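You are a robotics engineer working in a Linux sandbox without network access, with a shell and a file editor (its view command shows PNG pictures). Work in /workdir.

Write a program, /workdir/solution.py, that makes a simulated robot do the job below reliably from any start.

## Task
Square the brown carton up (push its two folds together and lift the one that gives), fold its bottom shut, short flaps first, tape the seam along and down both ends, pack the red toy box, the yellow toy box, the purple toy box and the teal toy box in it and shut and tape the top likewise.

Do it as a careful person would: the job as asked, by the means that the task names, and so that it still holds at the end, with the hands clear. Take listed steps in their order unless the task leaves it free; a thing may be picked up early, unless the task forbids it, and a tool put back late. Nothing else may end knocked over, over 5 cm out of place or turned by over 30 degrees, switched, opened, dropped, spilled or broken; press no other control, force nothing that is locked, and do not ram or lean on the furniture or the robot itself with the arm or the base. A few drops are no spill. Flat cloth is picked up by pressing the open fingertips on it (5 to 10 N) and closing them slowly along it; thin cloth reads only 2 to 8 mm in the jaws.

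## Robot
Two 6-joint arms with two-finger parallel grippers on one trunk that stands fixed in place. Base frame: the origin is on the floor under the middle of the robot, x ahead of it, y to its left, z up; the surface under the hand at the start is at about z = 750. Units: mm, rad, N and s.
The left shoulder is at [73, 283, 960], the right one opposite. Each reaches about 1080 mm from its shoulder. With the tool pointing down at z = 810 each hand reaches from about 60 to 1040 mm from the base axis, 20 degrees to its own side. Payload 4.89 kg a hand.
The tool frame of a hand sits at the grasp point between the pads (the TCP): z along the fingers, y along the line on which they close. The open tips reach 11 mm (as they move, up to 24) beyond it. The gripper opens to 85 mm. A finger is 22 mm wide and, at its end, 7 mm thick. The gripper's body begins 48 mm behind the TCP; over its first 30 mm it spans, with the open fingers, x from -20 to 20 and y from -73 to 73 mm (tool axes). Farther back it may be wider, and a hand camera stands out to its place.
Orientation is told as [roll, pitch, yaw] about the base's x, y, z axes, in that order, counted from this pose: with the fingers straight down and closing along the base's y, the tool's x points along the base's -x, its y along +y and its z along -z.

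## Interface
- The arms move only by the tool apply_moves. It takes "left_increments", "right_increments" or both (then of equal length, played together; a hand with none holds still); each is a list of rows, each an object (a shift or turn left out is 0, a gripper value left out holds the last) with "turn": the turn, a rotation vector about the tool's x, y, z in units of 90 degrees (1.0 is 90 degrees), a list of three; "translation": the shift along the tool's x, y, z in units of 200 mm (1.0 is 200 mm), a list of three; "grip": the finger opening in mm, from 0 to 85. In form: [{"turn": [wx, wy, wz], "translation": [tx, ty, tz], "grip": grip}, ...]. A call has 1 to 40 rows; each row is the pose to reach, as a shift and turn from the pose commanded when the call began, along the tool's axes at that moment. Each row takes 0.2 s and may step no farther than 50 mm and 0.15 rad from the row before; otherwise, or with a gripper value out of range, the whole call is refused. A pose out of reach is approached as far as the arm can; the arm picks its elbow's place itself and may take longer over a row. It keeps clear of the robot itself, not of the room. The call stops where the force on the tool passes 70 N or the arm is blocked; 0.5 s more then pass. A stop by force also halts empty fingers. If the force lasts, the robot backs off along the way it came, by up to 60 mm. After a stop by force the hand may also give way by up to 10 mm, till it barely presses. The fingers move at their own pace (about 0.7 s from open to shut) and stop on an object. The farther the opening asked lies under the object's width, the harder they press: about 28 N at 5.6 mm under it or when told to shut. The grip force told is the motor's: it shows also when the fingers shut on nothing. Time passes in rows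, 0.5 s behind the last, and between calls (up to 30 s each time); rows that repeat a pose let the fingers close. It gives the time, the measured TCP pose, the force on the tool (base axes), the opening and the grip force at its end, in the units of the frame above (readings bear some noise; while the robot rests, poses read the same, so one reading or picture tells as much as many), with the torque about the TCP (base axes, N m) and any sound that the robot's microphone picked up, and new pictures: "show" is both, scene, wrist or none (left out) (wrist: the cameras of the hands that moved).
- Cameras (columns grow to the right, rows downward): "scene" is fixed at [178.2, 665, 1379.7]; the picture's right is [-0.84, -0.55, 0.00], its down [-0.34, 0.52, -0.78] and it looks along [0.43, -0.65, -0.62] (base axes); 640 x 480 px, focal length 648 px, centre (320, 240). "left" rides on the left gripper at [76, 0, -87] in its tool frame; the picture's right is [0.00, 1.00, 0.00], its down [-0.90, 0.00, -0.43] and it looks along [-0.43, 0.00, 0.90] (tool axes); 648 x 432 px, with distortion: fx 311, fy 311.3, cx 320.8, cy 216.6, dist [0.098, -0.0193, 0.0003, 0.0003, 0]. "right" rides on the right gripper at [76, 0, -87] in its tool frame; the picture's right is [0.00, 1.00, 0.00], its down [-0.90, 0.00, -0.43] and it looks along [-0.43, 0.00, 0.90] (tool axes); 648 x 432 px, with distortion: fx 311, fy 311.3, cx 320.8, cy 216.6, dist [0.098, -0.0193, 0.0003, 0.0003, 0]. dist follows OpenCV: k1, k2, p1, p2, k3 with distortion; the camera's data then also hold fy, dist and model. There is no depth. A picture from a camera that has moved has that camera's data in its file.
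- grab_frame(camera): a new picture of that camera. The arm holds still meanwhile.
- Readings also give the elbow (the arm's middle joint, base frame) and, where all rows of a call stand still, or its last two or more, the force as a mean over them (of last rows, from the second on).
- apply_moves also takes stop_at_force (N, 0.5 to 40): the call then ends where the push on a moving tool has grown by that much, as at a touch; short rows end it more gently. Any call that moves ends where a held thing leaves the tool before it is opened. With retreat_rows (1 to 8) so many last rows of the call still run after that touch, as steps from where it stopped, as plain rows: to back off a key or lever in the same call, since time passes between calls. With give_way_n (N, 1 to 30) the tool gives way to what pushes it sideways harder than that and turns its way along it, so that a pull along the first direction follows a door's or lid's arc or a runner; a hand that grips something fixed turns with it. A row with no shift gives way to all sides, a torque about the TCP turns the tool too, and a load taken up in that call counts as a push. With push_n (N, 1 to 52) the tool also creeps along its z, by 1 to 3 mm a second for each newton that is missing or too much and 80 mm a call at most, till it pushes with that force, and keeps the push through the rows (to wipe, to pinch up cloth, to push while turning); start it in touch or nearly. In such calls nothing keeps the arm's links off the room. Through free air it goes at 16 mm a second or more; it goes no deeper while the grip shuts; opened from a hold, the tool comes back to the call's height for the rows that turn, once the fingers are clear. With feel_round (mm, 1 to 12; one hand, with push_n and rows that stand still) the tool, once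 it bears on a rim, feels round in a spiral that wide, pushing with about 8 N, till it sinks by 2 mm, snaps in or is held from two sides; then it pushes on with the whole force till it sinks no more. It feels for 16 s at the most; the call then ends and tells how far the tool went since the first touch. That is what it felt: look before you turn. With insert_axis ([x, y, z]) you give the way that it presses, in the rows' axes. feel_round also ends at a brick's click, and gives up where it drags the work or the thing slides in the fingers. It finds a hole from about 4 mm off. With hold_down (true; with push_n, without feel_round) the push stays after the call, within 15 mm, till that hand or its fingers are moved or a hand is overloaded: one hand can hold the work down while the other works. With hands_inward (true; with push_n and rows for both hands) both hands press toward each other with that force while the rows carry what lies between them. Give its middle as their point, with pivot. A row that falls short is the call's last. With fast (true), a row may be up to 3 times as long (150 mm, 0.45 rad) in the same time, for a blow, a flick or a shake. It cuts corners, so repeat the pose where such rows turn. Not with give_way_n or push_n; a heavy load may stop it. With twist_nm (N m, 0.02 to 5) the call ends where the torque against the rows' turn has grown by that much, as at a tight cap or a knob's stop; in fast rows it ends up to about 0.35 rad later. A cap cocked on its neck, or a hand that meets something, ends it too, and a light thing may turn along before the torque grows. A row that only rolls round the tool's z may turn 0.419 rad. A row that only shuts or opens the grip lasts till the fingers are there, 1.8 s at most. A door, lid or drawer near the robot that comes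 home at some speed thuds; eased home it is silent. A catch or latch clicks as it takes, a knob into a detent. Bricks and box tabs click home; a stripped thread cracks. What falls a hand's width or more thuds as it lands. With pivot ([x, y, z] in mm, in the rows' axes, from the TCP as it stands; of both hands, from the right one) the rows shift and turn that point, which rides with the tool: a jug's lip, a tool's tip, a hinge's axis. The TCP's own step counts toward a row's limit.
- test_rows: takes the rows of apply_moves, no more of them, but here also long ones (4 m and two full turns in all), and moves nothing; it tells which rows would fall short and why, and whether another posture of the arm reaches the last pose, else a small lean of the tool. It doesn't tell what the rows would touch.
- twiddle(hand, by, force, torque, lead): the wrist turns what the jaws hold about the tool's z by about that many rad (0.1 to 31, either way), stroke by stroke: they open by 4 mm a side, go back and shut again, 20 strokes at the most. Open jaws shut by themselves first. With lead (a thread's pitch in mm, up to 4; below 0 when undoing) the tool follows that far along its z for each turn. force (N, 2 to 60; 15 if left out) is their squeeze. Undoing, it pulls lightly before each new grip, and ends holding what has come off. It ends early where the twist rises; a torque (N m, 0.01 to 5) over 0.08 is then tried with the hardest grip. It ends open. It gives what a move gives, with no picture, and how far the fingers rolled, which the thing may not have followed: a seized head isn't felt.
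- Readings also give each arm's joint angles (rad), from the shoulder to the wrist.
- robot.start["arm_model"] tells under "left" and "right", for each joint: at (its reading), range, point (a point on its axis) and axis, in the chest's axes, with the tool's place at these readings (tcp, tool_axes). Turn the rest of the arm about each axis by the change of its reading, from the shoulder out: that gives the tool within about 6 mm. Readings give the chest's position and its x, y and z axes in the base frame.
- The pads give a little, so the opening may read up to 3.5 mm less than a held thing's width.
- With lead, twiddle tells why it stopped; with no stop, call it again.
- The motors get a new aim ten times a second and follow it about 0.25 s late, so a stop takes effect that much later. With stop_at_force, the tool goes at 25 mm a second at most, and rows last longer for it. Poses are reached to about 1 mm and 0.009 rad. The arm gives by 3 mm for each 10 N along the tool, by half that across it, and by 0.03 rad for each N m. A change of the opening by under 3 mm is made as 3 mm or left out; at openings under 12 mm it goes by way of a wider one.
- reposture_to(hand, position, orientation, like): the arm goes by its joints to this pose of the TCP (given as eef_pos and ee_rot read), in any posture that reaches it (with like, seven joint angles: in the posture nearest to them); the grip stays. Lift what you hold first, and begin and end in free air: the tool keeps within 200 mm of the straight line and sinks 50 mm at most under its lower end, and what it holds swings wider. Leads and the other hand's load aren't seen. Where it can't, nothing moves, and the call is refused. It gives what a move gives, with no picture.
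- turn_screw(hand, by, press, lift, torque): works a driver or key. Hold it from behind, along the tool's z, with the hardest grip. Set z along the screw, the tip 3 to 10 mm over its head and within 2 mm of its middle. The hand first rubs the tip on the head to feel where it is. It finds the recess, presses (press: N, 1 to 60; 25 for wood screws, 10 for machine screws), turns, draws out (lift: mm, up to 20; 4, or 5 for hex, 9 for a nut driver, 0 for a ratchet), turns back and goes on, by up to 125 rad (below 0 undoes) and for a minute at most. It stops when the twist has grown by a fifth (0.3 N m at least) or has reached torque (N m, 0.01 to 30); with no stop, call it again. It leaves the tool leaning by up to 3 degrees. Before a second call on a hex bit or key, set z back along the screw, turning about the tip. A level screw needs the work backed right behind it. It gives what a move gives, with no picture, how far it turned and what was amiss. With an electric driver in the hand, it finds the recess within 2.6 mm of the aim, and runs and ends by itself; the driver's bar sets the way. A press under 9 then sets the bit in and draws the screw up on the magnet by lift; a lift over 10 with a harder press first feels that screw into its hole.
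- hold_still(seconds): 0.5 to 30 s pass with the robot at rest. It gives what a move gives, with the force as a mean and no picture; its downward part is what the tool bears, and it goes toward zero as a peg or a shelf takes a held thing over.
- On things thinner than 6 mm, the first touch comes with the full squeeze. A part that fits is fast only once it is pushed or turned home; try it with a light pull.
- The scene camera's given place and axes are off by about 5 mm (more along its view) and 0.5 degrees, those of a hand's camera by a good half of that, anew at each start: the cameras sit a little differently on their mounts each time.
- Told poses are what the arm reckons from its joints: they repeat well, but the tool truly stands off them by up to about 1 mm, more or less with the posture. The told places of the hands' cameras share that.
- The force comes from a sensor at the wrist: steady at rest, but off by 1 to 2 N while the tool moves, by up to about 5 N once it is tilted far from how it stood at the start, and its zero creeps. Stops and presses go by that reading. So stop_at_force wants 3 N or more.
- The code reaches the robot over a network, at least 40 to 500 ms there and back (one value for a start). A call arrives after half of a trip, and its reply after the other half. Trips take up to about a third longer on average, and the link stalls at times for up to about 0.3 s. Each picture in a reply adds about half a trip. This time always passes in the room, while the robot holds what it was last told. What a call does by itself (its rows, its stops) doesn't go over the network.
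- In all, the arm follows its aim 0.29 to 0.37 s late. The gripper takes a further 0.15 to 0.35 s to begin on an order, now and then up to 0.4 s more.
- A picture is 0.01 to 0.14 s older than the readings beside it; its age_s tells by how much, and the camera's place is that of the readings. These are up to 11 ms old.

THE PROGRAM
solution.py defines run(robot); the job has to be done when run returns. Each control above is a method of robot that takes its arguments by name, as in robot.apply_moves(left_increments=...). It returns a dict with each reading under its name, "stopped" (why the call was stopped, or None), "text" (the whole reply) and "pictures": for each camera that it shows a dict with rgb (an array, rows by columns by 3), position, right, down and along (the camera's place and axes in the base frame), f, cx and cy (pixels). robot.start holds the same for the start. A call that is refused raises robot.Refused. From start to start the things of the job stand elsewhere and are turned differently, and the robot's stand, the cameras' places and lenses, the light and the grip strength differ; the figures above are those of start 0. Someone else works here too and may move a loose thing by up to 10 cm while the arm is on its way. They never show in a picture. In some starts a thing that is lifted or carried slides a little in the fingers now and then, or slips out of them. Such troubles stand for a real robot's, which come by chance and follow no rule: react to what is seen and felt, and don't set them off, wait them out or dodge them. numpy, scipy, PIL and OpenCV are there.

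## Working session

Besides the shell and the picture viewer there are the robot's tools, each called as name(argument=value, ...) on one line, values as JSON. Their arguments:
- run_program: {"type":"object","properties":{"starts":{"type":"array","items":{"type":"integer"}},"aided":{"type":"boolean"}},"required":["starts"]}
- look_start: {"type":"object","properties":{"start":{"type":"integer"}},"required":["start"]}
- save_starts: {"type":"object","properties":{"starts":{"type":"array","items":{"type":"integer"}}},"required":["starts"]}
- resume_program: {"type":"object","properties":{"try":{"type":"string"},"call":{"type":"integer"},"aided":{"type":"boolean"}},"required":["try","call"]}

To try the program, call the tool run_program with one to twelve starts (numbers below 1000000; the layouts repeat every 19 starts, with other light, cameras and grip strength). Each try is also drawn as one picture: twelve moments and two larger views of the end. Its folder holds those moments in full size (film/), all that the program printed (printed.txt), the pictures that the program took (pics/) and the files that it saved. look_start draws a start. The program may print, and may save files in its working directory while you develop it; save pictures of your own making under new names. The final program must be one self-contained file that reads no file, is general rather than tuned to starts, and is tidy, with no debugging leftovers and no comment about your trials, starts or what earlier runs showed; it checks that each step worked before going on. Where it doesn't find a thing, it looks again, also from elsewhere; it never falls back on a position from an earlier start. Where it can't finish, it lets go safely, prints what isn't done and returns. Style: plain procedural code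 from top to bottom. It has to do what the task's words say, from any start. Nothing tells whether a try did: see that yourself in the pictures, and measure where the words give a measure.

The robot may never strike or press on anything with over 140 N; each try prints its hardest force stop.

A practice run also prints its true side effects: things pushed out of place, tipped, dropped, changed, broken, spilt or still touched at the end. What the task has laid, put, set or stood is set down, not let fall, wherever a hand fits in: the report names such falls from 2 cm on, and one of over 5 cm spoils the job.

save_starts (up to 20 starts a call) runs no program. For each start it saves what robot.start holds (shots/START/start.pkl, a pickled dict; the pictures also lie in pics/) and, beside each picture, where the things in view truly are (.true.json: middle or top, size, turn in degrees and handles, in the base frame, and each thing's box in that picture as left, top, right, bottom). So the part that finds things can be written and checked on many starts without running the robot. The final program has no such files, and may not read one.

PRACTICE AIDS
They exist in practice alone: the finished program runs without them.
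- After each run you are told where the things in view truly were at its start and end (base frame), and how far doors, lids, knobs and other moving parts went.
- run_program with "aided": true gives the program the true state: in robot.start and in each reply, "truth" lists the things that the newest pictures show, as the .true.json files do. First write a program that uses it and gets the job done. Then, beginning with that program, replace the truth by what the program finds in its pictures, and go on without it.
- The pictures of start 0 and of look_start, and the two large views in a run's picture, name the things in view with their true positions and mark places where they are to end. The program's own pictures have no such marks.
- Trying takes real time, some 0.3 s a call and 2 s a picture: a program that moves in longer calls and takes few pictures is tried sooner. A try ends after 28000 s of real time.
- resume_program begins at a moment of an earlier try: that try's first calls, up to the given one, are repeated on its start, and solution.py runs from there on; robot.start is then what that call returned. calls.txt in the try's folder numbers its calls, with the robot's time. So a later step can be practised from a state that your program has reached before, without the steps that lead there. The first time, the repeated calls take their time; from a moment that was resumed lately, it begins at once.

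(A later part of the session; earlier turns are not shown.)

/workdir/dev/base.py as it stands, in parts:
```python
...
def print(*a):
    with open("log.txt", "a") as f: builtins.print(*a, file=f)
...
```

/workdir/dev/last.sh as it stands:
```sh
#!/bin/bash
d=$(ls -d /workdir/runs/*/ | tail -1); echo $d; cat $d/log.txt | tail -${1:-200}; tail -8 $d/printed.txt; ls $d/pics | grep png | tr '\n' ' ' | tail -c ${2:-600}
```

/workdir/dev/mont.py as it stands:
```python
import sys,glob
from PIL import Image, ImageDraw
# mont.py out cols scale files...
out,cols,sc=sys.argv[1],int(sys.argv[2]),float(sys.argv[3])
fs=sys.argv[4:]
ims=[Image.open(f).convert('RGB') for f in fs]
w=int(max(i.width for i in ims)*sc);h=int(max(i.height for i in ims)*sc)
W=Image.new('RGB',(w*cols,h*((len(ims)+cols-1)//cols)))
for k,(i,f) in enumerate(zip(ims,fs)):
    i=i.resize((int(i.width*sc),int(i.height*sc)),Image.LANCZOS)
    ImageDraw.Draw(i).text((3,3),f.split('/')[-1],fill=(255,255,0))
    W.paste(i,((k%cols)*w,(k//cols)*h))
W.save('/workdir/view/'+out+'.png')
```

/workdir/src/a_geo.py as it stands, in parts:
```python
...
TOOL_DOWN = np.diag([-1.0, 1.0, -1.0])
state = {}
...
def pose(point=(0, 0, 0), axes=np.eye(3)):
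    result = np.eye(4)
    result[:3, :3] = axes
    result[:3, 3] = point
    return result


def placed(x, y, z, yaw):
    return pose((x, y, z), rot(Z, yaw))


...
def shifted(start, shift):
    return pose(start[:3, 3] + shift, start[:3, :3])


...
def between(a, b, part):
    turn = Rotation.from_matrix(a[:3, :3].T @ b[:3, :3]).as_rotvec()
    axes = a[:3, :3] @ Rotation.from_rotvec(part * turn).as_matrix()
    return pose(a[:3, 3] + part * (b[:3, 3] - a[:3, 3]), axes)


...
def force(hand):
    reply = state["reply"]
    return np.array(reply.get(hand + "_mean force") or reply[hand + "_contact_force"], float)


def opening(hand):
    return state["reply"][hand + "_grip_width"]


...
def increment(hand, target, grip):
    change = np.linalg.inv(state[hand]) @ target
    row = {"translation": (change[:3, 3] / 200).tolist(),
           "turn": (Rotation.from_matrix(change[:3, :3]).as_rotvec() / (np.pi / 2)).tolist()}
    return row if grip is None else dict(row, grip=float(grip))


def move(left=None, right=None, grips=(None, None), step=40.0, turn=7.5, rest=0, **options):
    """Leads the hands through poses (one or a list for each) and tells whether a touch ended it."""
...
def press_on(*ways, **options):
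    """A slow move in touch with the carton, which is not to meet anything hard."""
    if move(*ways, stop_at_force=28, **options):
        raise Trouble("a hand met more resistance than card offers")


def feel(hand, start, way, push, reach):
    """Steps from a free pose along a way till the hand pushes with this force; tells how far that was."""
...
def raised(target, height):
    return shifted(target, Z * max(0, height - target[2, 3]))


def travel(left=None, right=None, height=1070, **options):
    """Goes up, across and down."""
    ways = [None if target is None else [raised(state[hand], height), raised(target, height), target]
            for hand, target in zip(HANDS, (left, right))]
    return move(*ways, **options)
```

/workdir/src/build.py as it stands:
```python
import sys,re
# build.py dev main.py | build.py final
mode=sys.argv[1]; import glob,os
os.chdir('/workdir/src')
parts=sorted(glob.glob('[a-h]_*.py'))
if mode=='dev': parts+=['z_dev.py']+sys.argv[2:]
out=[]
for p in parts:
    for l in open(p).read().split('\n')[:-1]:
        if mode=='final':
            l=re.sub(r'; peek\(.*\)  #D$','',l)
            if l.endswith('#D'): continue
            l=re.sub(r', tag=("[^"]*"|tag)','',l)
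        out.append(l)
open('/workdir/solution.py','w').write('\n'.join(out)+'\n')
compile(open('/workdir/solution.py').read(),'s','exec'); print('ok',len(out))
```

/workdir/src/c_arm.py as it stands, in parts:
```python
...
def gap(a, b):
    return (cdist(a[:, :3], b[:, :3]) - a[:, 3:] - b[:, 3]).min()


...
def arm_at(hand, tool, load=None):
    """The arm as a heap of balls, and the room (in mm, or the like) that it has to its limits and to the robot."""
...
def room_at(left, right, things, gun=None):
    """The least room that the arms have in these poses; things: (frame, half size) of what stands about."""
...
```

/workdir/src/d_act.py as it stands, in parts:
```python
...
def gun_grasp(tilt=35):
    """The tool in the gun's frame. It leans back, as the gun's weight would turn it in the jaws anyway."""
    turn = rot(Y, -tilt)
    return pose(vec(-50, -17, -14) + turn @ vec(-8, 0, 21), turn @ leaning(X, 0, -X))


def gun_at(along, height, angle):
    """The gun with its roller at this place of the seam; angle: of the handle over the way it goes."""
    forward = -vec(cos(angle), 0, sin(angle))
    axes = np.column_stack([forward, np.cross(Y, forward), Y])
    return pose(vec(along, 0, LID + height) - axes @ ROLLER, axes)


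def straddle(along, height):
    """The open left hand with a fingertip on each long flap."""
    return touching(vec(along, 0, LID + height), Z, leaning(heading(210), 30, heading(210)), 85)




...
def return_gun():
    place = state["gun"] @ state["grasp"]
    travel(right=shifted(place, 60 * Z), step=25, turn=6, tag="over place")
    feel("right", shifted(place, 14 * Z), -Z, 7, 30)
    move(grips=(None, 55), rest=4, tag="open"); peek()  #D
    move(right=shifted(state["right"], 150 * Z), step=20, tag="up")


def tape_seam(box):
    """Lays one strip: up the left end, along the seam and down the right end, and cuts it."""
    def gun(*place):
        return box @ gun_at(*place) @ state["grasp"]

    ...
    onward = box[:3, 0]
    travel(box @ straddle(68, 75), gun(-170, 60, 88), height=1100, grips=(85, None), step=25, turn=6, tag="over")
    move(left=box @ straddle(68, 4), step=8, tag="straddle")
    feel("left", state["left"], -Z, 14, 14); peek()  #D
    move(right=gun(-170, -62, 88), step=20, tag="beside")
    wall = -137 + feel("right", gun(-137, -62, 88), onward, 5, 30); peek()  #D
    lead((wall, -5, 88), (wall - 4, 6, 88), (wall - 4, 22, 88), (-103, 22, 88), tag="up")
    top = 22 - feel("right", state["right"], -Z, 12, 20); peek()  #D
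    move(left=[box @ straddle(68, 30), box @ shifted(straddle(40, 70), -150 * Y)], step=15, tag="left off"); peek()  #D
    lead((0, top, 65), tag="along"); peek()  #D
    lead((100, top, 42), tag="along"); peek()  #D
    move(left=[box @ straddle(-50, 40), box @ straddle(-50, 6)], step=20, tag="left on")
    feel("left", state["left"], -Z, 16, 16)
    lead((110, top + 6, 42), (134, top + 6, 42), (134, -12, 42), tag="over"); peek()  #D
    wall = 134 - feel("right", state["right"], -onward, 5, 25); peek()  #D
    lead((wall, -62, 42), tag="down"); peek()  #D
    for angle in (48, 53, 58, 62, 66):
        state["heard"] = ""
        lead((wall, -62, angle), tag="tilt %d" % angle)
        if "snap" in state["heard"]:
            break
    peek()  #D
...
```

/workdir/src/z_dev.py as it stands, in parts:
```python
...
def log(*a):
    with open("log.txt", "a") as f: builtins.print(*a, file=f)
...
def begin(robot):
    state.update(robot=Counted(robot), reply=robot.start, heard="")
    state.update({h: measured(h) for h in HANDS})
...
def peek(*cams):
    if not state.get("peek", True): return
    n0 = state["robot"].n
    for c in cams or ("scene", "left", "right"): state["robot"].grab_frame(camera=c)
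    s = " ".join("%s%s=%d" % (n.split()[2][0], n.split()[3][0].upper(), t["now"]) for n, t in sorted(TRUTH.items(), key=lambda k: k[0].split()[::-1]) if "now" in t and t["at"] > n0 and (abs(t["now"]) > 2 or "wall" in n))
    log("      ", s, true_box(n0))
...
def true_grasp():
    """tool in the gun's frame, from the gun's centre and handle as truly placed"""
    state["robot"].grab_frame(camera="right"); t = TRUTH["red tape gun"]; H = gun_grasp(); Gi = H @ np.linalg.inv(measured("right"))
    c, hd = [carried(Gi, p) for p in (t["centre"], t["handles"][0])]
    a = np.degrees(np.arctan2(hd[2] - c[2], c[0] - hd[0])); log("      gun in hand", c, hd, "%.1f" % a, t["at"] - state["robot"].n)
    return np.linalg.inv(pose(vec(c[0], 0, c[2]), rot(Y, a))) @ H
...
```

```bash
/workdir/dev/last.sh 100 700
```

```text
/workdir/runs/036_start1/
#1 t104 over short | L 572,-138,1045 F0.2,-0.8,0.3 w0 | R 428,-390,1046 F-0.4,-0.1,-0.1 w0
#2 t111 short | L 536,-201,951 F1.4,0.9,4.1 w0 | R 465,-326,951 F-0.7,-2.0,3.8 w0
       lB=86 rB=86 bW=90 lW=89 rW=89 (array([ 488., -256.,  876.]), -120.0, 90)
#6 t115 left up | L 551,-173,1048 F0.3,-1.5,-0.1 w0
#7 t118 open | L 471,-210,1032 F-0.0,0.1,-0.0 w85
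#8 t123 both | L 456,-238,934 F1.4,1.4,4.9 w86
       lB=90 rB=90 bW=90 lW=89 rW=89 (array([ 487., -257.,  876.]), -120.0, 90)
#12 t128 to far | R 540,-342,1064 F-0.2,-0.8,-0.2 w0
#13 t130 free | R 541,-342,1033 F-0.2,-0.8,-0.1 w0
      felt 8.0 at 12.3
#23 t148 fold | R 484,-309,989 F1.0,-0.8,4.5 w0
       bB=58 lB=91 rB=91 bW=90 lW=89 rW=89 (array([ 486., -257.,  876.]), -120.0, 90)
#27 t153 left up | L 434,-170,1063 F0.2,-1.1,0.2 w85
#28 t156 far | L 434,-170,1063 F0.1,-0.8,0.6 w0 | R 475,-304,955 F0.2,-2.2,4.5 w0
       bB=88 lB=89 rB=89 bW=90 lW=89 rW=89 (array([ 485.5, -257. ,  876. ]), -120.0, 90)
#32 t161 let go | R 508,-323,1084 F-0.5,-0.9,-0.4 w0
#33 t163 free | L 434,-170,1032 F-0.0,-0.6,0.8 w0
      felt 6.6 at 11.5
#44 t184 fold | L 500,-208,955 F-0.8,-1.6,4.9 w0
       bB=43 fB=88 lB=89 rB=89 bW=90 lW=89 rW=89 (array([ 486.5, -257.5,  876. ]), -120.0, 90)
#48 t189 let go | L 466,-189,1084 F-0.1,-0.8,0.0 w0
       bB=43 fB=46 lB=86 rB=86 bW=90 lW=89 rW=89 (array([ 486., -257.,  876.]), -120.0, 90)
       bB=43 fB=46 lB=86 rB=86 bW=90 lW=89 rW=89 (array([ 486., -257.,  876.]), -120.0, 90)
#55 t193  | L 466,-89,1134 F0.0,-1.0,0.3 w0
#56 t198 over gun | R 451,-600,868 F-0.7,0.6,0.5 w55
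#57 t201 down | R 451,-600,778 F-0.9,0.8,0.5 w55
#58 t203 shut | R 451,-600,778 F-0.9,0.3,1.0 w22
#59 t205 lift | R 452,-600,807 F-0.7,0.5,-4.2 w22
#60 t208 lift | R 451,-600,998 F-1.0,0.3,-0.2 w0 STOP row 11 (right hand): the held thing left the tool; [sync] TXT heard: thud
#61 t210 lift | R 451,-599,997 F-0.7,0.3,0.1 w0
      gun in hand [ -41.6 -227.2 -222.1] [-125.2 -182.2 -228. ] -4.0 0
#63 t215 over | L 458,-251,1110 F0.8,-1.3,-0.1 w85 | R 682,-315,1128 F1.3,-1.5,-0.1 w0 STOP row 22 (left hand): the arm was blocked (arm near the other arm); [sync] TXT right hand out of reach, approached as far as the arm can: row 22 (row 22: the arm would meet the other arm; short by 19.0 mm and 0.07 rad)
  File "solution.py", line 678, in tape_seam
    travel(box @ straddle(68, 75), gun(-170, 60, 88), height=1100, grips=(85, None), step=25, turn=6, tag="over")
    ~~~~~~^^^^^^^^^^^^^^^^^^^^^^^^^^^^^^^^^^^^^^^^^^^^^^^^^^^^^^^^^^^^^^^^^^^^^^^^^^^^^^^^^^^^^^^^^^^^^^^^^^^^^^^
  File "solution.py", line 215, in travel
    return move(*ways, **options)
  File "solution.py", line 174, in move
    raise Trouble("an arm could not go its way")
<run_path>.Trouble: an arm could not go its way
074_right.png 078_scene.png 079_left.png 080_right.png 085_scene.png 086_left.png 087_right.png 103_scene.png 104_left.png 105_right.png 108_scene.png 109_left.png 110_right.png 127_scene.png 128_left.png 129_right.png 131_scene.png 132_left.png 133_right.png 134_scene.png 135_left.png 136_right.png 145_right.png 
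```

```bash
cd /workdir; ls runs/036_start1 runs/036_start1/film; tail -12 runs/036_start1/calls.txt; python3 dev/mont.py m1 2 1 runs/036_start1/pics/145_right.png runs/036_start1/pics/134_scene.png; cat runs/036_start1/pics/145_right.true.json | head -c 600
```

```text
runs/036_start1:
calls.txt
film
film.png
log.txt
pics
printed.txt
solution.py

runs/036_start1/film:
00_100s.png
01_111s.png
02_118s.png
03_131s.png
04_148s.png
05_148s.png
06_164s.png
07_173s.png
08_184s.png
09_191s.png
10_203s.png
11_215s.png
107 190.9 s grab_frame
108 191.3 s grab_frame
109 191.8 s grab_frame
110 193.4 s apply_moves
111 198.5 s apply_moves
112 200.6 s apply_moves
113 203.3 s apply_moves
114 205.2 s apply_moves
115 207.9 s apply_moves
116 209.5 s apply_moves
117 209.8 s grab_frame
118 215.0 s apply_movescat: runs/036_start1/pics/145_right.true.json: No such file or directory
```

View /workdir/view/m1.png

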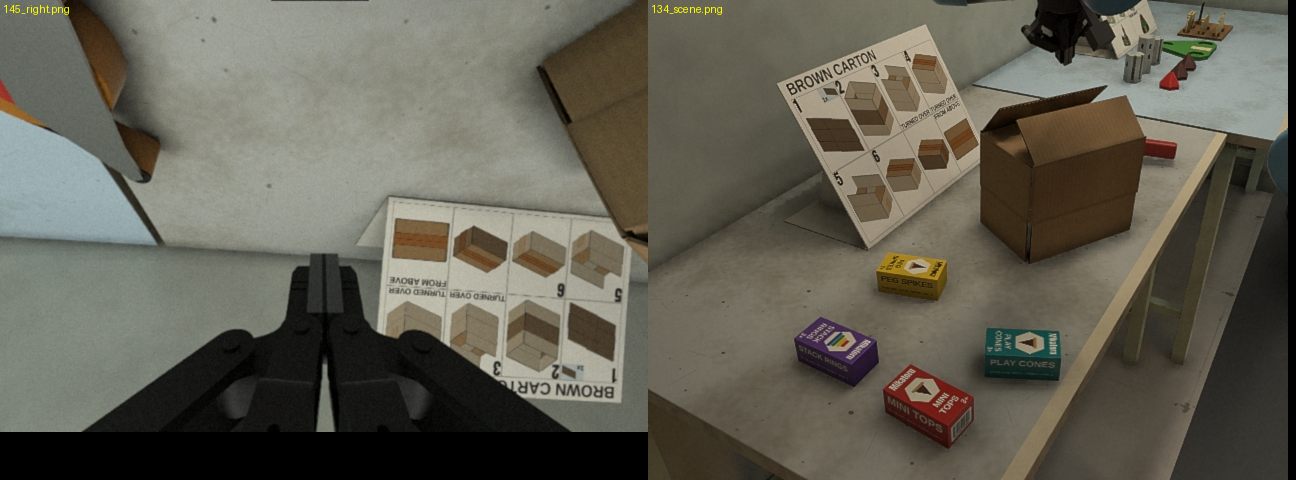

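```bash
cd /workdir/src; cat > t3.py <<'E'
def run(robot):
    begin(robot)
    for k in range(6):
        true_grasp(); log(state["reply"]["right_gripper_force"], state["reply"]["right_moment"], opening("right"))
        move(right=shifted(state["right"], 30 * Z), step=10, rest=3, tag="lift")
    true_grasp()
    move(right=shifted(state["right"], -100 * Z), step=20, rest=3, tag="down"); true_grasp()
    move(right=shifted(state["right"], 100 * Z), step=20, rest=3, tag="up"); true_grasp()
E
python3 build.py dev t3.py
```

```text
ok 847
```

resume_program(try="036_start1", call=114, aided=true)

```text
start 1: the program ran to its end; ended at 227 s after 17 calls; force stops 0; side effects: carton gun is still touched; picture: runs/037_start1/film.png
truly, at the start (base frame, mm): brown carton middle [487.0, -160.0, 752.0], turned -90.0 degrees; red toy box middle [440.0, 224.0, 770.0], turned -95.0 degrees; brown carton inside top [442.0, -160.0, 828.0], turned -90.0 degrees; yellow toy box middle [604.0, 19.0, 770.0], turned 106.0 degrees; purple toy box middle [596.0, 206.0, 770.0], turned 90.0 degrees; teal toy box middle [382.0, 90.0, 770.0], turned 116.0 degrees; leaflet middle [821.0, -235.0, 883.0], turned -90.0 degrees; brown carton back top flap middle [576.0, -310.0, 761.0], turned to 0.0 degrees (shut 90.0, open 0.0); brown carton back wall middle [487.0, -310.0, 761.0], turned to 178.0 degrees (shut 90.0, open 0.0); brown carton front top flap middle [576.0, -160.0, 752.0], turned to 0.0 degrees (shut 90.0, open 0.0); brown carton left top flap middle [572.0, -125.0, 758.0], turned to 0.0 degrees (shut 90.0, open 0.0); brown carton back bottom flap middle [398.0, -310.0, 761.0], turned to 0.0 degrees (shut 90.0, open 0.0); brown carton left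 wall middle [487.0, -125.0, 758.0], turned to 2.0 degrees (shut 90.0, open 0.0); red tape gun middle [516.0, -571.0, 779.0], turned 10.0 degrees; brown carton front bottom flap middle [398.0, -160.0, 752.0], turned to 0.0 degrees (shut 90.0, open 0.0); brown carton left bottom flap middle [402.0, -125.0, 758.0], turned to 0.0 degrees (shut 90.0, open 0.0)
truly, at the end (base frame, mm): brown carton middle [420.0, -218.0, 876.0], turned -120.0 degrees; red toy box middle [440.0, 224.0, 770.0], turned -95.0 degrees; yellow toy box middle [604.0, 19.0, 770.0], turned 106.0 degrees; purple toy box middle [596.0, 206.0, 770.0], turned 90.0 degrees; teal toy box middle [382.0, 90.0, 770.0], turned 116.0 degrees; red tape gun middle [516.0, -570.0, 984.0], turned 10.0 degrees; brown carton front bottom flap middle [444.0, -232.0, 953.0], turned to 46.5 degrees (shut 90.0, open 0.0); brown carton left bottom flap middle [523.0, -193.0, 925.0], turned to 86.8 degrees (shut 90.0, open 0.0); brown carton right wall middle [430.0, -354.0, 876.0], turned to 89.7 degrees (shut 90.0, open 0.0); brown carton back bottom flap middle [529.0, -283.0, 955.0], turned to 43.6 degrees (shut 90.0, open 0.0); brown carton left wall middle [542.0, -160.0, 876.0], turned to 89.7 degrees (shut 90.0, open 0.0); brown carton right bottom flap middle [449.0, -321.0, 926.0], turned to 86.5 degrees (shut 90.0, open 0.0); brown carton right top flap middle [429.0, -353.0, 792.0], turned to -0.0 degrees (shut 90.0, open 0.0); brown carton back wall middle [552.0, -296.0, 876.0], turned to 90.3 degrees (shut 90.0, open 0.0); brown carton left top flap middle [542.0, -160.0, 792.0], turned to 0.0 degrees (shut 90.0, open 0.0); brown carton front top flap middle [420.0, -218.0, 788.0], turned to 0.9 degrees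 (shut 90.0, open 0.0)
truly, parts that move: brown carton back top flap turns from 90 (shut) to 0 (open) degrees: 0 at the start, 0 to 0.8 on the way, 0.8 at the end; brown carton back wall turns from 90 (shut) to 0 (open) degrees: 178 at the start, 90.1 to 178 on the way, 90.3 at the end; brown carton front top flap turns from 90 (shut) to 0 (open) degrees: 0 at the start, 0 to 1.4 on the way, 0.9 at the end; brown carton left top flap turns from 90 (shut) to 0 (open) degrees: 0 at the start, 0 to 0 on the way, 0 at the end; brown carton back bottom flap turns from 90 (shut) to 0 (open) degrees: 0 at the start, -0.6 to 88.9 on the way, 43.6 at the end; brown carton left wall turns from 90 (shut) to 0 (open) degrees: 2 at the start, 2 to 89.9 on the way, 89.7 at the end; brown carton front bottom flap turns from 90 (shut) to 0 (open) degrees: 0 at the start, 0 to 88.9 on the way, 46.5 at the end; brown carton left bottom flap turns from 90 (shut) to 0 (open) degrees: 0 at the start, 0 to 91.1 on the way, 86.8 at the end
```

```bash
/workdir/dev/last.sh 100 300
```

```text
/workdir/runs/037_start1/
      gun in hand [ 2.2  0.  -5.1] [-91.3 -16.9   3.5] 5.3 0
24.8 [-0.22, 0.24, -0.11] 22.0
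#2 t208 lift | R 450,-600,838 F-0.7,0.3,-4.1 w22
      gun in hand [ 2.2 -0.1 -5.6] [-91.3 -17.    4. ] 5.9 0
24.8 [-0.22, 0.27, -0.09] 22.0
#4 t210 lift | R 451,-600,868 F-0.7,0.6,-4.0 w22
      gun in hand [ 1.8 -0.  -5.8] [-90.7 -17.1   3.8] 5.9 0
24.7 [-0.22, 0.26, -0.09] 22.0
#6 t213 lift | R 450,-600,897 F-0.7,0.6,-4.1 w22
      gun in hand [ 2.  -0.4 -5.5] [-91.4 -17.3   4.1] 5.9 0
24.9 [-0.23, 0.26, -0.09] 22.0
#8 t215 lift | R 451,-600,927 F-0.8,0.3,-4.1 w22
      gun in hand [ 2.   0.8 -5.5] [-91.6 -17.1   4.1] 5.9 0
24.6 [-0.2, 0.24, -0.09] 22.0
#10 t218 lift | R 450,-600,958 F-0.8,0.2,-4.2 w22
      gun in hand [ 2.2  0.4 -5. ] [-91.4 -17.5   3.7] 5.3 0
25.0 [-0.16, 0.24, -0.05] 22.0
#12 t220 lift | R 450,-600,988 F-0.6,0.7,-4.3 w22
      gun in hand [ 2.5  0.5 -5.8] [-91.2 -17.5   3.8] 5.9 0
#14 t223 down | R 450,-600,888 F-0.6,0.3,-3.7 w22
      gun in hand [ 2.3  0.6 -5.5] [-91.2 -17.4   3.7] 5.6 0
#16 t226 up | R 450,-599,988 F-0.9,0.5,-3.9 w22
      gun in hand [ 1.5  0.4 -5. ] [-90.9 -16.8   4.2] 5.7 0
146_right.png 148_right.png 151_right.png 153_right.png 155_right.png 157_right.png 159_right.png 162_right.png 164_right.png 
```

```bash
cd /workdir/src; cat > t3.py <<'E'
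def run(robot):
    begin(robot)
    true_grasp()
    for k, step in enumerate((20, 20, 30, 40, 48, 48)):
        move(right=shifted(state["right"], 190 * Z), step=step, rest=3, tag="lift %d" % step)
        if opening("right") < 10: break
        true_grasp()
        move(right=shifted(state["right"], -190 * Z), step=step, rest=3, tag="down")
        if opening("right") < 10: break
    peek()
E
python3 build.py dev t3.py
```

```text
ok 849
```

resume_program(try="036_start1", call=114, aided=true)

```text
start 1: the program ran to its end; ended at 244 s after 22 calls; force stops 0; side effects: carton gun is still touched; picture: runs/038_start1/film.png
truly, at the start (base frame, mm): brown carton middle [487.0, -160.0, 752.0], turned -90.0 degrees; red toy box middle [440.0, 224.0, 770.0], turned -95.0 degrees; brown carton inside top [442.0, -160.0, 828.0], turned -90.0 degrees; yellow toy box middle [604.0, 19.0, 770.0], turned 106.0 degrees; purple toy box middle [596.0, 206.0, 770.0], turned 90.0 degrees; teal toy box middle [382.0, 90.0, 770.0], turned 116.0 degrees; leaflet middle [821.0, -235.0, 883.0], turned -90.0 degrees; brown carton back top flap middle [576.0, -310.0, 761.0], turned to 0.0 degrees (shut 90.0, open 0.0); brown carton back wall middle [487.0, -310.0, 761.0], turned to 178.0 degrees (shut 90.0, open 0.0); brown carton front top flap middle [576.0, -160.0, 752.0], turned to 0.0 degrees (shut 90.0, open 0.0); brown carton left top flap middle [572.0, -125.0, 758.0], turned to 0.0 degrees (shut 90.0, open 0.0); brown carton back bottom flap middle [398.0, -310.0, 761.0], turned to 0.0 degrees (shut 90.0, open 0.0); brown carton left wall middle [487.0, -125.0, 758.0], turned to 2.0 degrees (shut 90.0, open 0.0); red tape gun middle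 [516.0, -571.0, 779.0], turned 10.0 degrees; brown carton front bottom flap middle [398.0, -160.0, 752.0], turned to 0.0 degrees (shut 90.0, open 0.0); brown carton left bottom flap middle [402.0, -125.0, 758.0], turned to 0.0 degrees (shut 90.0, open 0.0)
truly, at the end (base frame, mm): brown carton middle [420.0, -218.0, 876.0], turned -120.0 degrees; red toy box middle [440.0, 224.0, 770.0], turned -95.0 degrees; yellow toy box middle [604.0, 19.0, 770.0], turned 106.0 degrees; purple toy box middle [596.0, 206.0, 770.0], turned 90.0 degrees; teal toy box middle [382.0, 90.0, 770.0], turned 116.0 degrees; red tape gun middle [518.0, -570.0, 803.0], turned 10.0 degrees; brown carton front bottom flap middle [444.0, -232.0, 953.0], turned to 46.5 degrees (shut 90.0, open 0.0); brown carton left bottom flap middle [523.0, -193.0, 925.0], turned to 86.8 degrees (shut 90.0, open 0.0); brown carton right top flap middle [429.0, -353.0, 792.0], turned to -0.0 degrees (shut 90.0, open 0.0); brown carton back bottom flap middle [529.0, -283.0, 955.0], turned to 43.6 degrees (shut 90.0, open 0.0); brown carton left wall middle [542.0, -160.0, 876.0], turned to 89.7 degrees (shut 90.0, open 0.0); brown carton right bottom flap middle [449.0, -321.0, 926.0], turned to 86.5 degrees (shut 90.0, open 0.0); brown carton back top flap middle [552.0, -296.0, 788.0], turned to 0.8 degrees (shut 90.0, open 0.0); brown carton back wall middle [552.0, -296.0, 876.0], turned to 90.3 degrees (shut 90.0, open 0.0); brown carton left top flap middle [542.0, -160.0, 792.0], turned to 0.0 degrees (shut 90.0, open 0.0); brown carton front top flap middle [420.0, -218.0, 788.0], turned to 0.9 degrees (shut 90.0, open 0.0)
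truly, parts that move: brown carton back top flap turns from 90 (shut) to 0 (open) degrees: 0 at the start, 0 to 0.8 on the way, 0.8 at the end; brown carton back wall turns from 90 (shut) to 0 (open) degrees: 178 at the start, 90.3 to 178 on the way, 90.3 at the end; brown carton front top flap turns from 90 (shut) to 0 (open) degrees: 0 at the start, 0 to 0.9 on the way, 0.9 at the end; brown carton left top flap turns from 90 (shut) to 0 (open) degrees: 0 at the start, 0 to 0 on the way, 0 at the end; brown carton back bottom flap turns from 90 (shut) to 0 (open) degrees: 0 at the start, 0 to 43.6 on the way, 43.6 at the end; brown carton left wall turns from 90 (shut) to 0 (open) degrees: 2 at the start, 2 to 89.7 on the way, 89.7 at the end; brown carton front bottom flap turns from 90 (shut) to 0 (open) degrees: 0 at the start, 0 to 46.5 on the way, 46.5 at the end; brown carton left bottom flap turns from 90 (shut) to 0 (open) degrees: 0 at the start, 0 to 86.8 on the way, 86.8 at the end
```

```bash
/workdir/dev/last.sh 100 300
```

```text
/workdir/runs/038_start1/
      gun in hand [ 2.2  0.  -5.1] [-91.3 -16.9   3.5] 5.3 0
#2 t209 lift 20 | R 450,-599,997 F-0.9,0.5,-3.8 w22
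      gun in hand [ 1.8  0.3 -5.4] [-90.8 -17.8   4.2] 5.9 0
#4 t213 down | R 450,-600,808 F-0.5,0.3,-3.7 w22
#5 t217 lift 20 | R 450,-599,998 e2/0.4 F-0.9,0.8,-4.1 w22
      gun in hand [ 1.9  0.4 -5.3] [-90.7 -17.8   3.9] 5.7 0
#7 t221 down | R 450,-600,807 F-0.8,0.5,-3.5 w22
#8 t223 lift 30 | R 450,-599,997 F-0.9,0.8,-3.8 w22
      gun in hand [ 1.7  0.4 -4.9] [-90.7 -16.7   3.3] 5.1 0
#10 t227 down | R 450,-600,807 F-0.5,0.2,-3.7 w22
#11 t229 lift 40 | R 450,-600,997 F-0.7,0.9,-3.8 w22
      gun in hand [ 2.6  0.7 -5.6] [-91.  -17.3   3.6] 5.6 0
#13 t232 down | R 451,-600,807 F-0.5,0.0,-3.9 w22
#14 t234 lift 48 | R 449,-600,998 e2/0.4 F-1.1,0.8,-3.5 w22
      gun in hand [ 2.4  0.7 -5.1] [-91.2 -17.3   4.1] 5.6 0
#16 t237 down | R 451,-600,808 F-0.7,-0.1,-3.9 w22
#17 t240 lift 48 | R 450,-600,998 F-1.0,0.9,-3.4 w22
      gun in hand [ 1.8 -0.1 -6.2] [-90.6 -17.3   4. ] 6.3 0
#19 t242 down | R 451,-600,807 F-0.6,0.1,-3.9 w22
       bB=43 fB=46 lB=86 rB=86 bW=90 lW=89 rW=89 (array([ 486., -257.,  876.]), -120.0, 90)
147_right.png 149_right.png 153_right.png 156_right.png 160_right.png 163_right.png 166_right.png 169_scene.png 170_left.png 171_right.png 
```

```bash
cd /workdir/runs; grep -l "thud" */printed.txt */log.txt 2>/dev/null; grep -h -B6 -A3 "thud" 0[012]*/printed.txt 0[012]*/log.txt 2>/dev/null | cut -c1-260 | head -40; for d in 0[012]*; do echo -n "$d:$(tail -1 $d/calls.txt | cut -d' ' -f1,2) "; done
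```

```text
024_start1/log.txt
036_start1/log.txt
#12 t=195.7 shut | R 452,-600,777 e0.8/0.4 F-0.8,0.7,0.3 w22.0
      gun centre in expected frame [-0.2  0.6  0.1] handle [-93.7 -17.4   0.6] M [-0.09, -0.16, -0.1] gf 24.6 
#13 t=198.6 lift | R 451,-600,807 e0.8/0.3 F-1.2,0.4,-3.6 w22.0
      gun centre in expected frame [ 1.1  0.5 -3.7] handle [-92.2 -16.9   3.7] M [-0.22, 0.24, -0.12] gf 24.6 
#14 t=202.2 lift | R 451,-600,977 e1.0/0.4 F-1.0,0.5,-4.3 w22.0
      gun centre in expected frame [ 0.7  0.5 -3.7] handle [-92.6 -16.8   3.7] M [-0.23, 0.2, -0.12] gf 25.0 
#15 t=205.4 turned | R 461,-538,1024 e0.0/0.0 F-0.4,0.7,0.2 w0.0 STOP: stopped in row 9 (right hand): the held thing left the tool; the commanded pose is now the measured one TXT: heard: thud
      gun centre in expected frame [-38.  -47.4 -70. ] handle [-125.9  -11.4  -64.4] M [-0.11, -0.08, -0.12] gf 19.2 
002_start16: 003_start0:9 23.0 004_start0:7 11.4 005_start1:15 47.3 006_start1:19 54.9 007_start1:40 168.1 008_start6:14 28.0 009_start1:19 60.5 010_start1:17 70.3 011_start1:19 72.5 012_start1:36 188.1 013_start1:28 103.7 014_start1:30 108.2 015_start1:6 21.9 016_start1:16 47.8 017_start1:16 34.4 018_start1:19 50.7 019_start1:401 128.1 020_start1:33 98.5 021_start1:57 192.1 022_start1:46 189.0 023_start1:43 134.2 024_start1:59 205.4 025_start1:68 223.3 026_start1:80 245.6 027_start1:86 254.3 028_start1:112 292.9 029_start1:108 302.7 tail: cannot open '002_start16/calls.txt' for reading: No such file or directory
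```

View /workdir/runs/037_start1/pics/159_right.png

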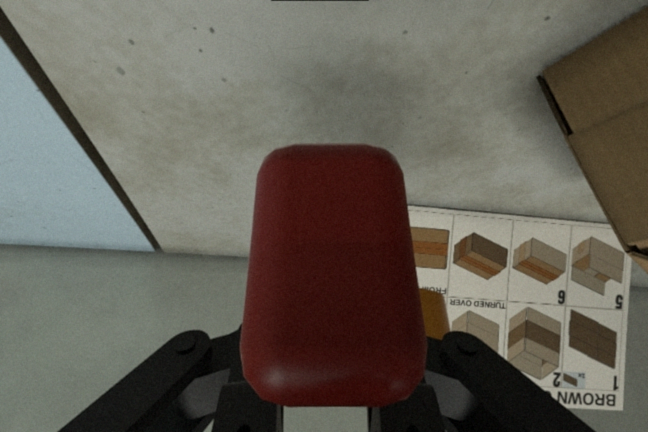

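```bash
cd /workdir/src; python3 - <<'E'
s=open('d_act.py').read()
s=s.replace('''    travel(box @ straddle(68, 75), gun(-170, 60, 88), height=1100, grips=(85, None), step=25, turn=6, tag="over")
    move(left=box @ straddle(68, 4), step=8, tag="straddle")
    feel("left", state["left"], -Z, 14, 14); peek()  #D
''','''    travel(box @ straddle(68, 70), grips=(85, None), tag="over")
    press_on(box @ straddle(68, 6), step=8, tag="straddle")
    feel("left", state["left"], -Z, 12, 14); peek()  #D
    aside = [shifted(gun(along, 70, 88), 90 * box[:3, 1]) for along in (60, -170)]
    move(right=[raised(state["right"], aside[0][2, 3] - 100)] + aside + [gun(-170, 40, 88)], step=25, turn=6, tag="round"); true_grasp()  #D
''')
s=s.replace('''    move(left=[box @ straddle(68, 30), box @ shifted(straddle(40, 70), -150 * Y)]''','''    move(left=[box @ straddle(68, 20), box @ shifted(straddle(40, 30), -150 * Y)]''')
open('d_act.py','w').write(s)
E
cat > t2.py <<'E'
def run(robot):
    begin(robot)
    box = placed(486, -257, 876, -120); state["gun"] = placed(516, -571, 779, 10)
    state["grasp"] = true_grasp()
    start = state["gun"] @ gun_grasp()
    move(right=shifted(start, 30 * Z))
    free = force("right")
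    for h in range(28, 8, -2):
        move(right=shifted(start, h * Z), rest=2, tag=None); log(h, force("right") - free, state["reply"]["right_moment"])
    move(right=shifted(start, 40 * Z), step=6, rest=2); state["grasp"] = true_grasp()
    tape_seam(box)
    true_grasp()
    return_gun(); peek()
E
python3 build.py dev t2.py
```

```text
ok 854
```

resume_program(try="036_start1", call=114, aided=true)

```text
start 1: the program crashed; ended at 240 s after 21 calls; force stops 0; side effects: toy carton back bottom is still touched; toy carton front bottom is still touched; carton gun is still touched; picture: runs/039_start1/film.png
truly, at the start (base frame, mm): brown carton middle [487.0, -160.0, 752.0], turned -90.0 degrees; red toy box middle [440.0, 224.0, 770.0], turned -95.0 degrees; brown carton inside top [442.0, -160.0, 828.0], turned -90.0 degrees; yellow toy box middle [604.0, 19.0, 770.0], turned 106.0 degrees; purple toy box middle [596.0, 206.0, 770.0], turned 90.0 degrees; teal toy box middle [382.0, 90.0, 770.0], turned 116.0 degrees; leaflet middle [821.0, -235.0, 883.0], turned -90.0 degrees; brown carton back top flap middle [576.0, -310.0, 761.0], turned to 0.0 degrees (shut 90.0, open 0.0); brown carton back wall middle [487.0, -310.0, 761.0], turned to 178.0 degrees (shut 90.0, open 0.0); brown carton front top flap middle [576.0, -160.0, 752.0], turned to 0.0 degrees (shut 90.0, open 0.0); brown carton left top flap middle [572.0, -125.0, 758.0], turned to 0.0 degrees (shut 90.0, open 0.0); brown carton back bottom flap middle [398.0, -310.0, 761.0], turned to 0.0 degrees (shut 90.0, open 0.0); brown carton left wall middle [487.0, -125.0, 758.0], turned to 2.0 degrees (shut 90.0, open 0.0); red tape gun middle [516.0, -571.0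, 779.0], turned 10.0 degrees; brown carton front bottom flap middle [398.0, -160.0, 752.0], turned to 0.0 degrees (shut 90.0, open 0.0); brown carton left bottom flap middle [402.0, -125.0, 758.0], turned to 0.0 degrees (shut 90.0, open 0.0)
truly, at the end (base frame, mm): brown carton middle [419.0, -218.0, 876.0], turned -120.0 degrees; red toy box middle [440.0, 224.0, 770.0], turned -95.0 degrees; brown carton inside top [485.0, -256.0, 921.0], turned -120.0 degrees; yellow toy box middle [604.0, 19.0, 770.0], turned 106.0 degrees; purple toy box middle [596.0, 206.0, 770.0], turned 90.0 degrees; teal toy box middle [382.0, 90.0, 770.0], turned 116.0 degrees; brown carton right bottom flap middle [448.0, -320.0, 923.0], turned to 89.5 degrees (shut 90.0, open 0.0); brown carton back bottom flap middle [518.0, -277.0, 930.0], turned to 86.0 degrees (shut 90.0, open 0.0); brown carton front bottom flap middle [452.0, -237.0, 929.0], turned to 87.4 degrees (shut 90.0, open 0.0); red tape gun middle [518.0, -570.0, 815.0], turned 10.0 degrees; brown carton back wall middle [551.0, -296.0, 876.0], turned to 90.3 degrees (shut 90.0, open 0.0); brown carton left bottom flap middle [522.0, -193.0, 924.0], turned to 89.5 degrees (shut 90.0, open 0.0); brown carton right top flap middle [428.0, -353.0, 791.0], turned to -0.0 degrees (shut 90.0, open 0.0); brown carton back top flap middle [551.0, -296.0, 788.0], turned to 0.2 degrees (shut 90.0, open 0.0); brown carton front top flap middle [420.0, -218.0, 788.0], turned to 1.5 degrees (shut 90.0, open 0.0); brown carton left wall middle [542.0, -160.0, 876.0], turned to 89.7 degrees (shut 90.0, open 0.0)
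truly, parts that move: brown carton back top flap turns from 90 (shut) to 0 (open) degrees: 0 at the start, 0 to 0.8 on the way, 0.2 at the end; brown carton back wall turns from 90 (shut) to 0 (open) degrees: 178 at the start, 90.1 to 178 on the way, 90.3 at the end; brown carton front top flap turns from 90 (shut) to 0 (open) degrees: 0 at the start, 0 to 1.5 on the way, 1.5 at the end; brown carton left top flap turns from 90 (shut) to 0 (open) degrees: 0 at the start, 0 to 0 on the way, 0 at the end; brown carton back bottom flap turns from 90 (shut) to 0 (open) degrees: 0 at the start, 0 to 86 on the way, 86 at the end; brown carton left wall turns from 90 (shut) to 0 (open) degrees: 2 at the start, 2 to 89.9 on the way, 89.7 at the end; brown carton front bottom flap turns from 90 (shut) to 0 (open) degrees: 0 at the start, 0 to 87.4 on the way, 87.4 at the end; brown carton left bottom flap turns from 90 (shut) to 0 (open) degrees: 0 at the start, 0 to 89.5 on the way, 89.5 at the end
Traceback (most recent call last):
  File "solution.py", line 852, in run
    tape_seam(box)
    ~~~~~~~~~^^^^^
  File "solution.py", line 680, in tape_seam
    feel("left", state["left"], -Z, 12, 14); peek()  #D
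    ~~~~^^^^^^^^^^^^^^^^^^^^^^^^^^^^^^^^^^^
  File "solution.py", line 200, in feel
    raise Trouble("the %s hand did not meet what it felt for" % hand)
<run_path>.Trouble: the left hand did not meet what it felt for
```

```bash
/workdir/dev/last.sh 100 900
```

```text
/workdir/runs/039_start1/
      gun in hand [ 2.2  0.  -5.1] [-91.3 -16.9   3.5] 5.3 0
#2 t207  | R 451,-600,808 F-0.6,0.3,-4.5 w22
28 [-0.1  0.2  0.7] [-0.22, 0.25, -0.11]
26 [-0.2  0.1  0.9] [-0.19, 0.26, -0.08]
24 [-0.3 -0.1  1.1] [-0.2, 0.26, -0.08]
22 [-0.2  0.2  0.7] [-0.24, 0.29, -0.09]
20 [-0.2  0.3  0.7] [-0.26, 0.22, -0.11]
18 [-0.3 -0.   0.7] [-0.21, 0.26, -0.07]
16 [-0.4  0.1  2. ] [-0.2, 0.03, -0.07]
14 [-0.1  0.2  2.8] [-0.22, -0.08, -0.09]
12 [-0.1  0.2  3.8] [-0.2, -0.31, -0.1]
10 [-0.3  0.4  3.8] [-0.21, -0.26, -0.08]
#13 t224  | R 451,-600,819 F-0.5,0.6,-3.9 w22
      gun in hand [ 2.3  0.8 -5.2] [-91.2 -17.4   4. ] 5.6 0
#15 t228 over | L 451,-320,1014 F-0.5,-1.7,0.5 w85
#16 t232 straddle | L 451,-320,955 e5/0.2 F0.6,-1.7,10.2 w86
#17 t234 free | L 451,-320,954 e4/0.2 F0.7,-1.6,9.9 w86
    tape_seam(box)
    ~~~~~~~~~^^^^^
  File "solution.py", line 680, in tape_seam
    feel("left", state["left"], -Z, 12, 14); peek()  #D
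    ~~~~^^^^^^^^^^^^^^^^^^^^^^^^^^^^^^^^^^^
  File "solution.py", line 200, in feel
    raise Trouble("the %s hand did not meet what it felt for" % hand)
<run_path>.Trouble: the left hand did not meet what it felt for
147_right.png 161_right.png 
```

```bash
cd /workdir/src; python3 - <<'E'
s=open('d_act.py').read()
s=s.replace('''    press_on(box @ straddle(68, 6), step=8, tag="straddle")
    feel("left", state["left"], -Z, 12, 14); peek()  #D
''','''    press_on(box @ straddle(68, 0), step=8, rest=2, tag="straddle"); peek()  #D
''')
s=s.replace('''    move(left=[box @ straddle(-50, 40), box @ straddle(-50, 6)], step=20, tag="left on")
    feel("left", state["left"], -Z, 16, 16)
''','''    move(left=box @ straddle(-50, 30), step=20, tag="left on")
    press_on(box @ straddle(-50, -3), step=8, rest=2, tag="straddle")
''')
open('d_act.py','w').write(s)
E
cat > t2.py <<'E'
def run(robot):
    begin(robot)
    box = placed(486, -257, 876, -120); state["gun"] = placed(516, -571, 779, 10)
    state["grasp"] = true_grasp()
    tape_seam(box)
    true_grasp()
    return_gun(); peek()
E
python3 build.py dev t2.py
```

```text
ok 847
```

resume_program(try="036_start1", call=114, aided=true)

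```text
start 1: the program crashed; ended at 224 s after 8 calls; force stops 0; side effects: toy carton back bottom is still touched; toy carton front bottom is still touched; carton gun is still touched; picture: runs/040_start1/film.png
truly, at the start (base frame, mm): brown carton middle [487.0, -160.0, 752.0], turned -90.0 degrees; red toy box middle [440.0, 224.0, 770.0], turned -95.0 degrees; brown carton inside top [442.0, -160.0, 828.0], turned -90.0 degrees; yellow toy box middle [604.0, 19.0, 770.0], turned 106.0 degrees; purple toy box middle [596.0, 206.0, 770.0], turned 90.0 degrees; teal toy box middle [382.0, 90.0, 770.0], turned 116.0 degrees; leaflet middle [821.0, -235.0, 883.0], turned -90.0 degrees; brown carton back top flap middle [576.0, -310.0, 761.0], turned to 0.0 degrees (shut 90.0, open 0.0); brown carton back wall middle [487.0, -310.0, 761.0], turned to 178.0 degrees (shut 90.0, open 0.0); brown carton front top flap middle [576.0, -160.0, 752.0], turned to 0.0 degrees (shut 90.0, open 0.0); brown carton left top flap middle [572.0, -125.0, 758.0], turned to 0.0 degrees (shut 90.0, open 0.0); brown carton back bottom flap middle [398.0, -310.0, 761.0], turned to 0.0 degrees (shut 90.0, open 0.0); brown carton left wall middle [487.0, -125.0, 758.0], turned to 2.0 degrees (shut 90.0, open 0.0); red tape gun middle [516.0, -571.0, 779.0], turned 10.0 degrees; brown carton front bottom flap middle [398.0, -160.0, 752.0], turned to 0.0 degrees (shut 90.0, open 0.0); brown carton left bottom flap middle [402.0, -125.0, 758.0], turned to 0.0 degrees (shut 90.0, open 0.0)
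truly, at the end (base frame, mm): brown carton middle [419.0, -218.0, 876.0], turned -120.0 degrees; red toy box middle [440.0, 224.0, 770.0], turned -95.0 degrees; brown carton inside top [485.0, -256.0, 921.0], turned -120.0 degrees; yellow toy box middle [604.0, 19.0, 770.0], turned 106.0 degrees; purple toy box middle [596.0, 206.0, 770.0], turned 90.0 degrees; teal toy box middle [382.0, 90.0, 770.0], turned 116.0 degrees; brown carton right bottom flap middle [448.0, -320.0, 924.0], turned to 89.1 degrees (shut 90.0, open 0.0); brown carton back bottom flap middle [519.0, -276.0, 933.0], turned to 80.5 degrees (shut 90.0, open 0.0); brown carton right wall middle [429.0, -353.0, 876.0], turned to 89.9 degrees (shut 90.0, open 0.0); brown carton front bottom flap middle [452.0, -237.0, 933.0], turned to 81.6 degrees (shut 90.0, open 0.0); red tape gun middle [642.0, -160.0, 1138.0], turned 71.0 degrees; brown carton back wall middle [552.0, -295.0, 876.0], turned to 90.1 degrees (shut 90.0, open 0.0); brown carton left bottom flap middle [523.0, -193.0, 924.0], turned to 89.2 degrees (shut 90.0, open 0.0); brown carton back top flap middle [551.0, -295.0, 788.0], turned to 0.3 degrees (shut 90.0, open 0.0); brown carton front top flap middle [420.0, -218.0, 788.0], turned to 1.4 degrees (shut 90.0, open 0.0); brown carton left wall middle [542.0, -160.0, 876.0], turned to 89.9 degrees (shut 90.0, open 0.0)
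truly, parts that move: brown carton back top flap turns from 90 (shut) to 0 (open) degrees: 0 at the start, 0 to 0.8 on the way, 0.3 at the end; brown carton back wall turns from 90 (shut) to 0 (open) degrees: 178 at the start, 90.1 to 178 on the way, 90.1 at the end; brown carton front top flap turns from 90 (shut) to 0 (open) degrees: 0 at the start, 0 to 1.4 on the way, 1.4 at the end; brown carton left top flap turns from 90 (shut) to 0 (open) degrees: 0 at the start, 0 to 0 on the way, 0 at the end; brown carton back bottom flap turns from 90 (shut) to 0 (open) degrees: 0 at the start, 0 to 80.5 on the way, 80.5 at the end; brown carton left wall turns from 90 (shut) to 0 (open) degrees: 2 at the start, 2 to 89.9 on the way, 89.9 at the end; brown carton front bottom flap turns from 90 (shut) to 0 (open) degrees: 0 at the start, 0 to 81.6 on the way, 81.6 at the end; brown carton left bottom flap turns from 90 (shut) to 0 (open) degrees: 0 at the start, 0 to 89.2 on the way, 89.2 at the end
Traceback (most recent call last):
  File "solution.py", line 845, in run
    tape_seam(box)
    ~~~~~~~~~^^^^^
  File "solution.py", line 681, in tape_seam
    move(right=[raised(state["right"], aside[0][2, 3] - 100)] + aside + [gun(-170, 40, 88)], step=25, turn=6, tag="round"); true_grasp()  #D
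    ~~~~^^^^^^^^^^^^^^^^^^^^^^^^^^^^^^^^^^^^^^^^^^^^^^^^^^^^^^^^^^^^^^^^^^^^^^^^^^^^^^^^^^^^^^^^^^^^^^^^^^^^^^^^^^^^^^^^^^
  File "solution.py", line 174, in move
    raise Trouble("an arm could not go its way")
<run_path>.Trouble: an arm could not go its way
```

```bash
/workdir/dev/last.sh 100 900
```

```text
/workdir/runs/040_start1/
      gun in hand [ 2.2  0.  -5.1] [-91.3 -16.9   3.5] 5.3 0
#2 t210 over | L 452,-320,1014 F0.0,-0.9,0.6 w85
#3 t214 straddle | L 452,-320,949 e5/0.3 F0.0,-0.9,11.0 w87
       bB=79 fB=80 lB=89 rB=89 bW=90 lW=89 (array([ 485.5, -257. ,  876. ]), -120.0, 90)
#8 t224 round | R 631,-177,1210 F0.4,-1.4,-4.1 w22 TXT right hand out of reach, approached as far as the arm can: row 11 (row 11: the arm would meet the other arm; short by 7.0 mm and 0.0 rad)
    tape_seam(box)
    ~~~~~~~~~^^^^^
  File "solution.py", line 681, in tape_seam
    move(right=[raised(state["right"], aside[0][2, 3] - 100)] + aside + [gun(-170, 40, 88)], step=25, turn=6, tag="round"); true_grasp()  #D
    ~~~~^^^^^^^^^^^^^^^^^^^^^^^^^^^^^^^^^^^^^^^^^^^^^^^^^^^^^^^^^^^^^^^^^^^^^^^^^^^^^^^^^^^^^^^^^^^^^^^^^^^^^^^^^^^^^^^^^^
  File "solution.py", line 174, in move
    raise Trouble("an arm could not go its way")
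<run_path>.Trouble: an arm could not go its way
147_right.png 150_scene.png 151_left.png 152_right.png 
```

```bash
cd /workdir/dev; cat > p8.py <<'E'
import glob
exec(''.join(open(f).read() for f in sorted(glob.glob('/workdir/src/[a-e]_*.py'))))
box=placed(486,-257,876,-120); g=gun_grasp(40.5)
gun=lambda *p: box@gun_at(*p)@g
aside=[shifted(gun(al,70,88),90*box[:3,1]) for al in (60,-170)]
way=aside+[gun(-170,40,88),gun(-170,-62,88),gun(-130,-62,88),gun(-125,22,88),gun(-103,10,88)]
for L in (box@straddle(68,0),):
  for a,b in zip(way,way[1:]):
    for t in (0,.25,.5,.75):
        p=between(a,b,t); print(p[:3,3].round(), round(room_at(L,p,[],p@np.linalg.inv(g))),state['why'],round(gap(arm_at('left',L)[0],arm_at('right',p)[0])))
A=arm_at('left',L)[0];B=arm_at('right',gun(-170,40,88))[0]
D=cdist(A[:,:3],B[:,:3])-A[:,3:]-B[:,3]; i,j=np.unravel_index(D.argmin(),D.shape); print(i,j,A[i].round(),B[j].round())
E
python3 p8.py
```

```text
[ 544. -330. 1209.] 24 arms 99
[ 573. -280. 1209.] 10 arms 92
[ 601. -231. 1209.] 31 Rfar 94
[ 630. -181. 1209.] 3 Rfar 41
[ 659. -131. 1209.] -27 Rfar -14
[ 640. -120. 1201.] -15 arms -15
[ 620. -108. 1194.] 9 Rfar 48
[ 601.  -97. 1186.] 27 Rfar 76
[ 581.  -86. 1179.] 23 arms 53
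[ 581.  -86. 1153.] 29 arms 42
[ 581.  -86. 1128.] 33 arms 36
[ 581.  -86. 1102.] 33 arms 36
[ 581.  -86. 1077.] 33 arms 42
[ 576.  -95. 1077.] 34 arms 41
[ 571. -103. 1077.] 35 arms 40
[ 566. -112. 1077.] 38 arms 41
[ 561. -121. 1077.] 41 arms 42
[ 560. -122. 1098.] 37 arms 37
[ 560. -123. 1119.] 36 arms 36
[ 559. -124. 1140.] 31 arms 39
[ 559. -125. 1161.] 24 arms 41
[ 556. -130. 1158.] 26 arms 37
[ 553. -134. 1155.] 28 arms 33
[ 550. -139. 1152.] 29 arms 29
24 34 [ 493.  -35. 1115.   52.] [ 571. -103. 1178.   16.]
```

```bash
cd /workdir/src; cat > t3.py <<'E'
import pickle
def run(robot):
    begin(robot)
    move(pose((450, 250, 1100), TOOL_DOWN), pose((560, -520, 1100), TOOL_DOWN))
    rng = np.random.default_rng(0); out = []; g = gun_grasp(40)
    while len(out) < 260:
        box = placed(rng.uniform(420, 640), rng.uniform(-320, -50), rng.choice((876, 803)), rng.uniform(-150, -105))
        L = box @ shifted(straddle(rng.uniform(-60, 80), 0), rng.uniform(0, 60) * Z)
        psi = rng.uniform(40, 90); a = rng.uniform(-170, 60); h = rng.uniform(-60, 70); y = rng.uniform(-40, 80)
        R1 = box @ shifted(gun_at(a, h, psi), y * Y) @ g
        R0 = box @ shifted(gun_at(140, h + 30, psi), 60 * Y) @ g
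        rs = [between(R0, R1, t) for t in np.linspace(0, 1, 25)]
        A = arm_at("left", L); B = [arm_at("right", r) for r in rs]
        gs = [gap(A[0], b[0]) for b in B]
        if gs[0] < 70 or min(gs) > 25 or A[1] < 10 or min(b[1] for b in B) < 5: continue
        r = robot.test_rows(left_increments=[increment("left", state["left"], None)] + [increment("left", L, None)] * 25, right_increments=[increment("right", p, None) for p in [R0] + rs])
        out.append((L, rs, r["text"]))
        if len(out) < 4: log(r["text"][:700])
    pickle.dump(out, open("probe2.pkl", "wb"))
E
python3 build.py dev t3.py
```

```text
ok 859
```

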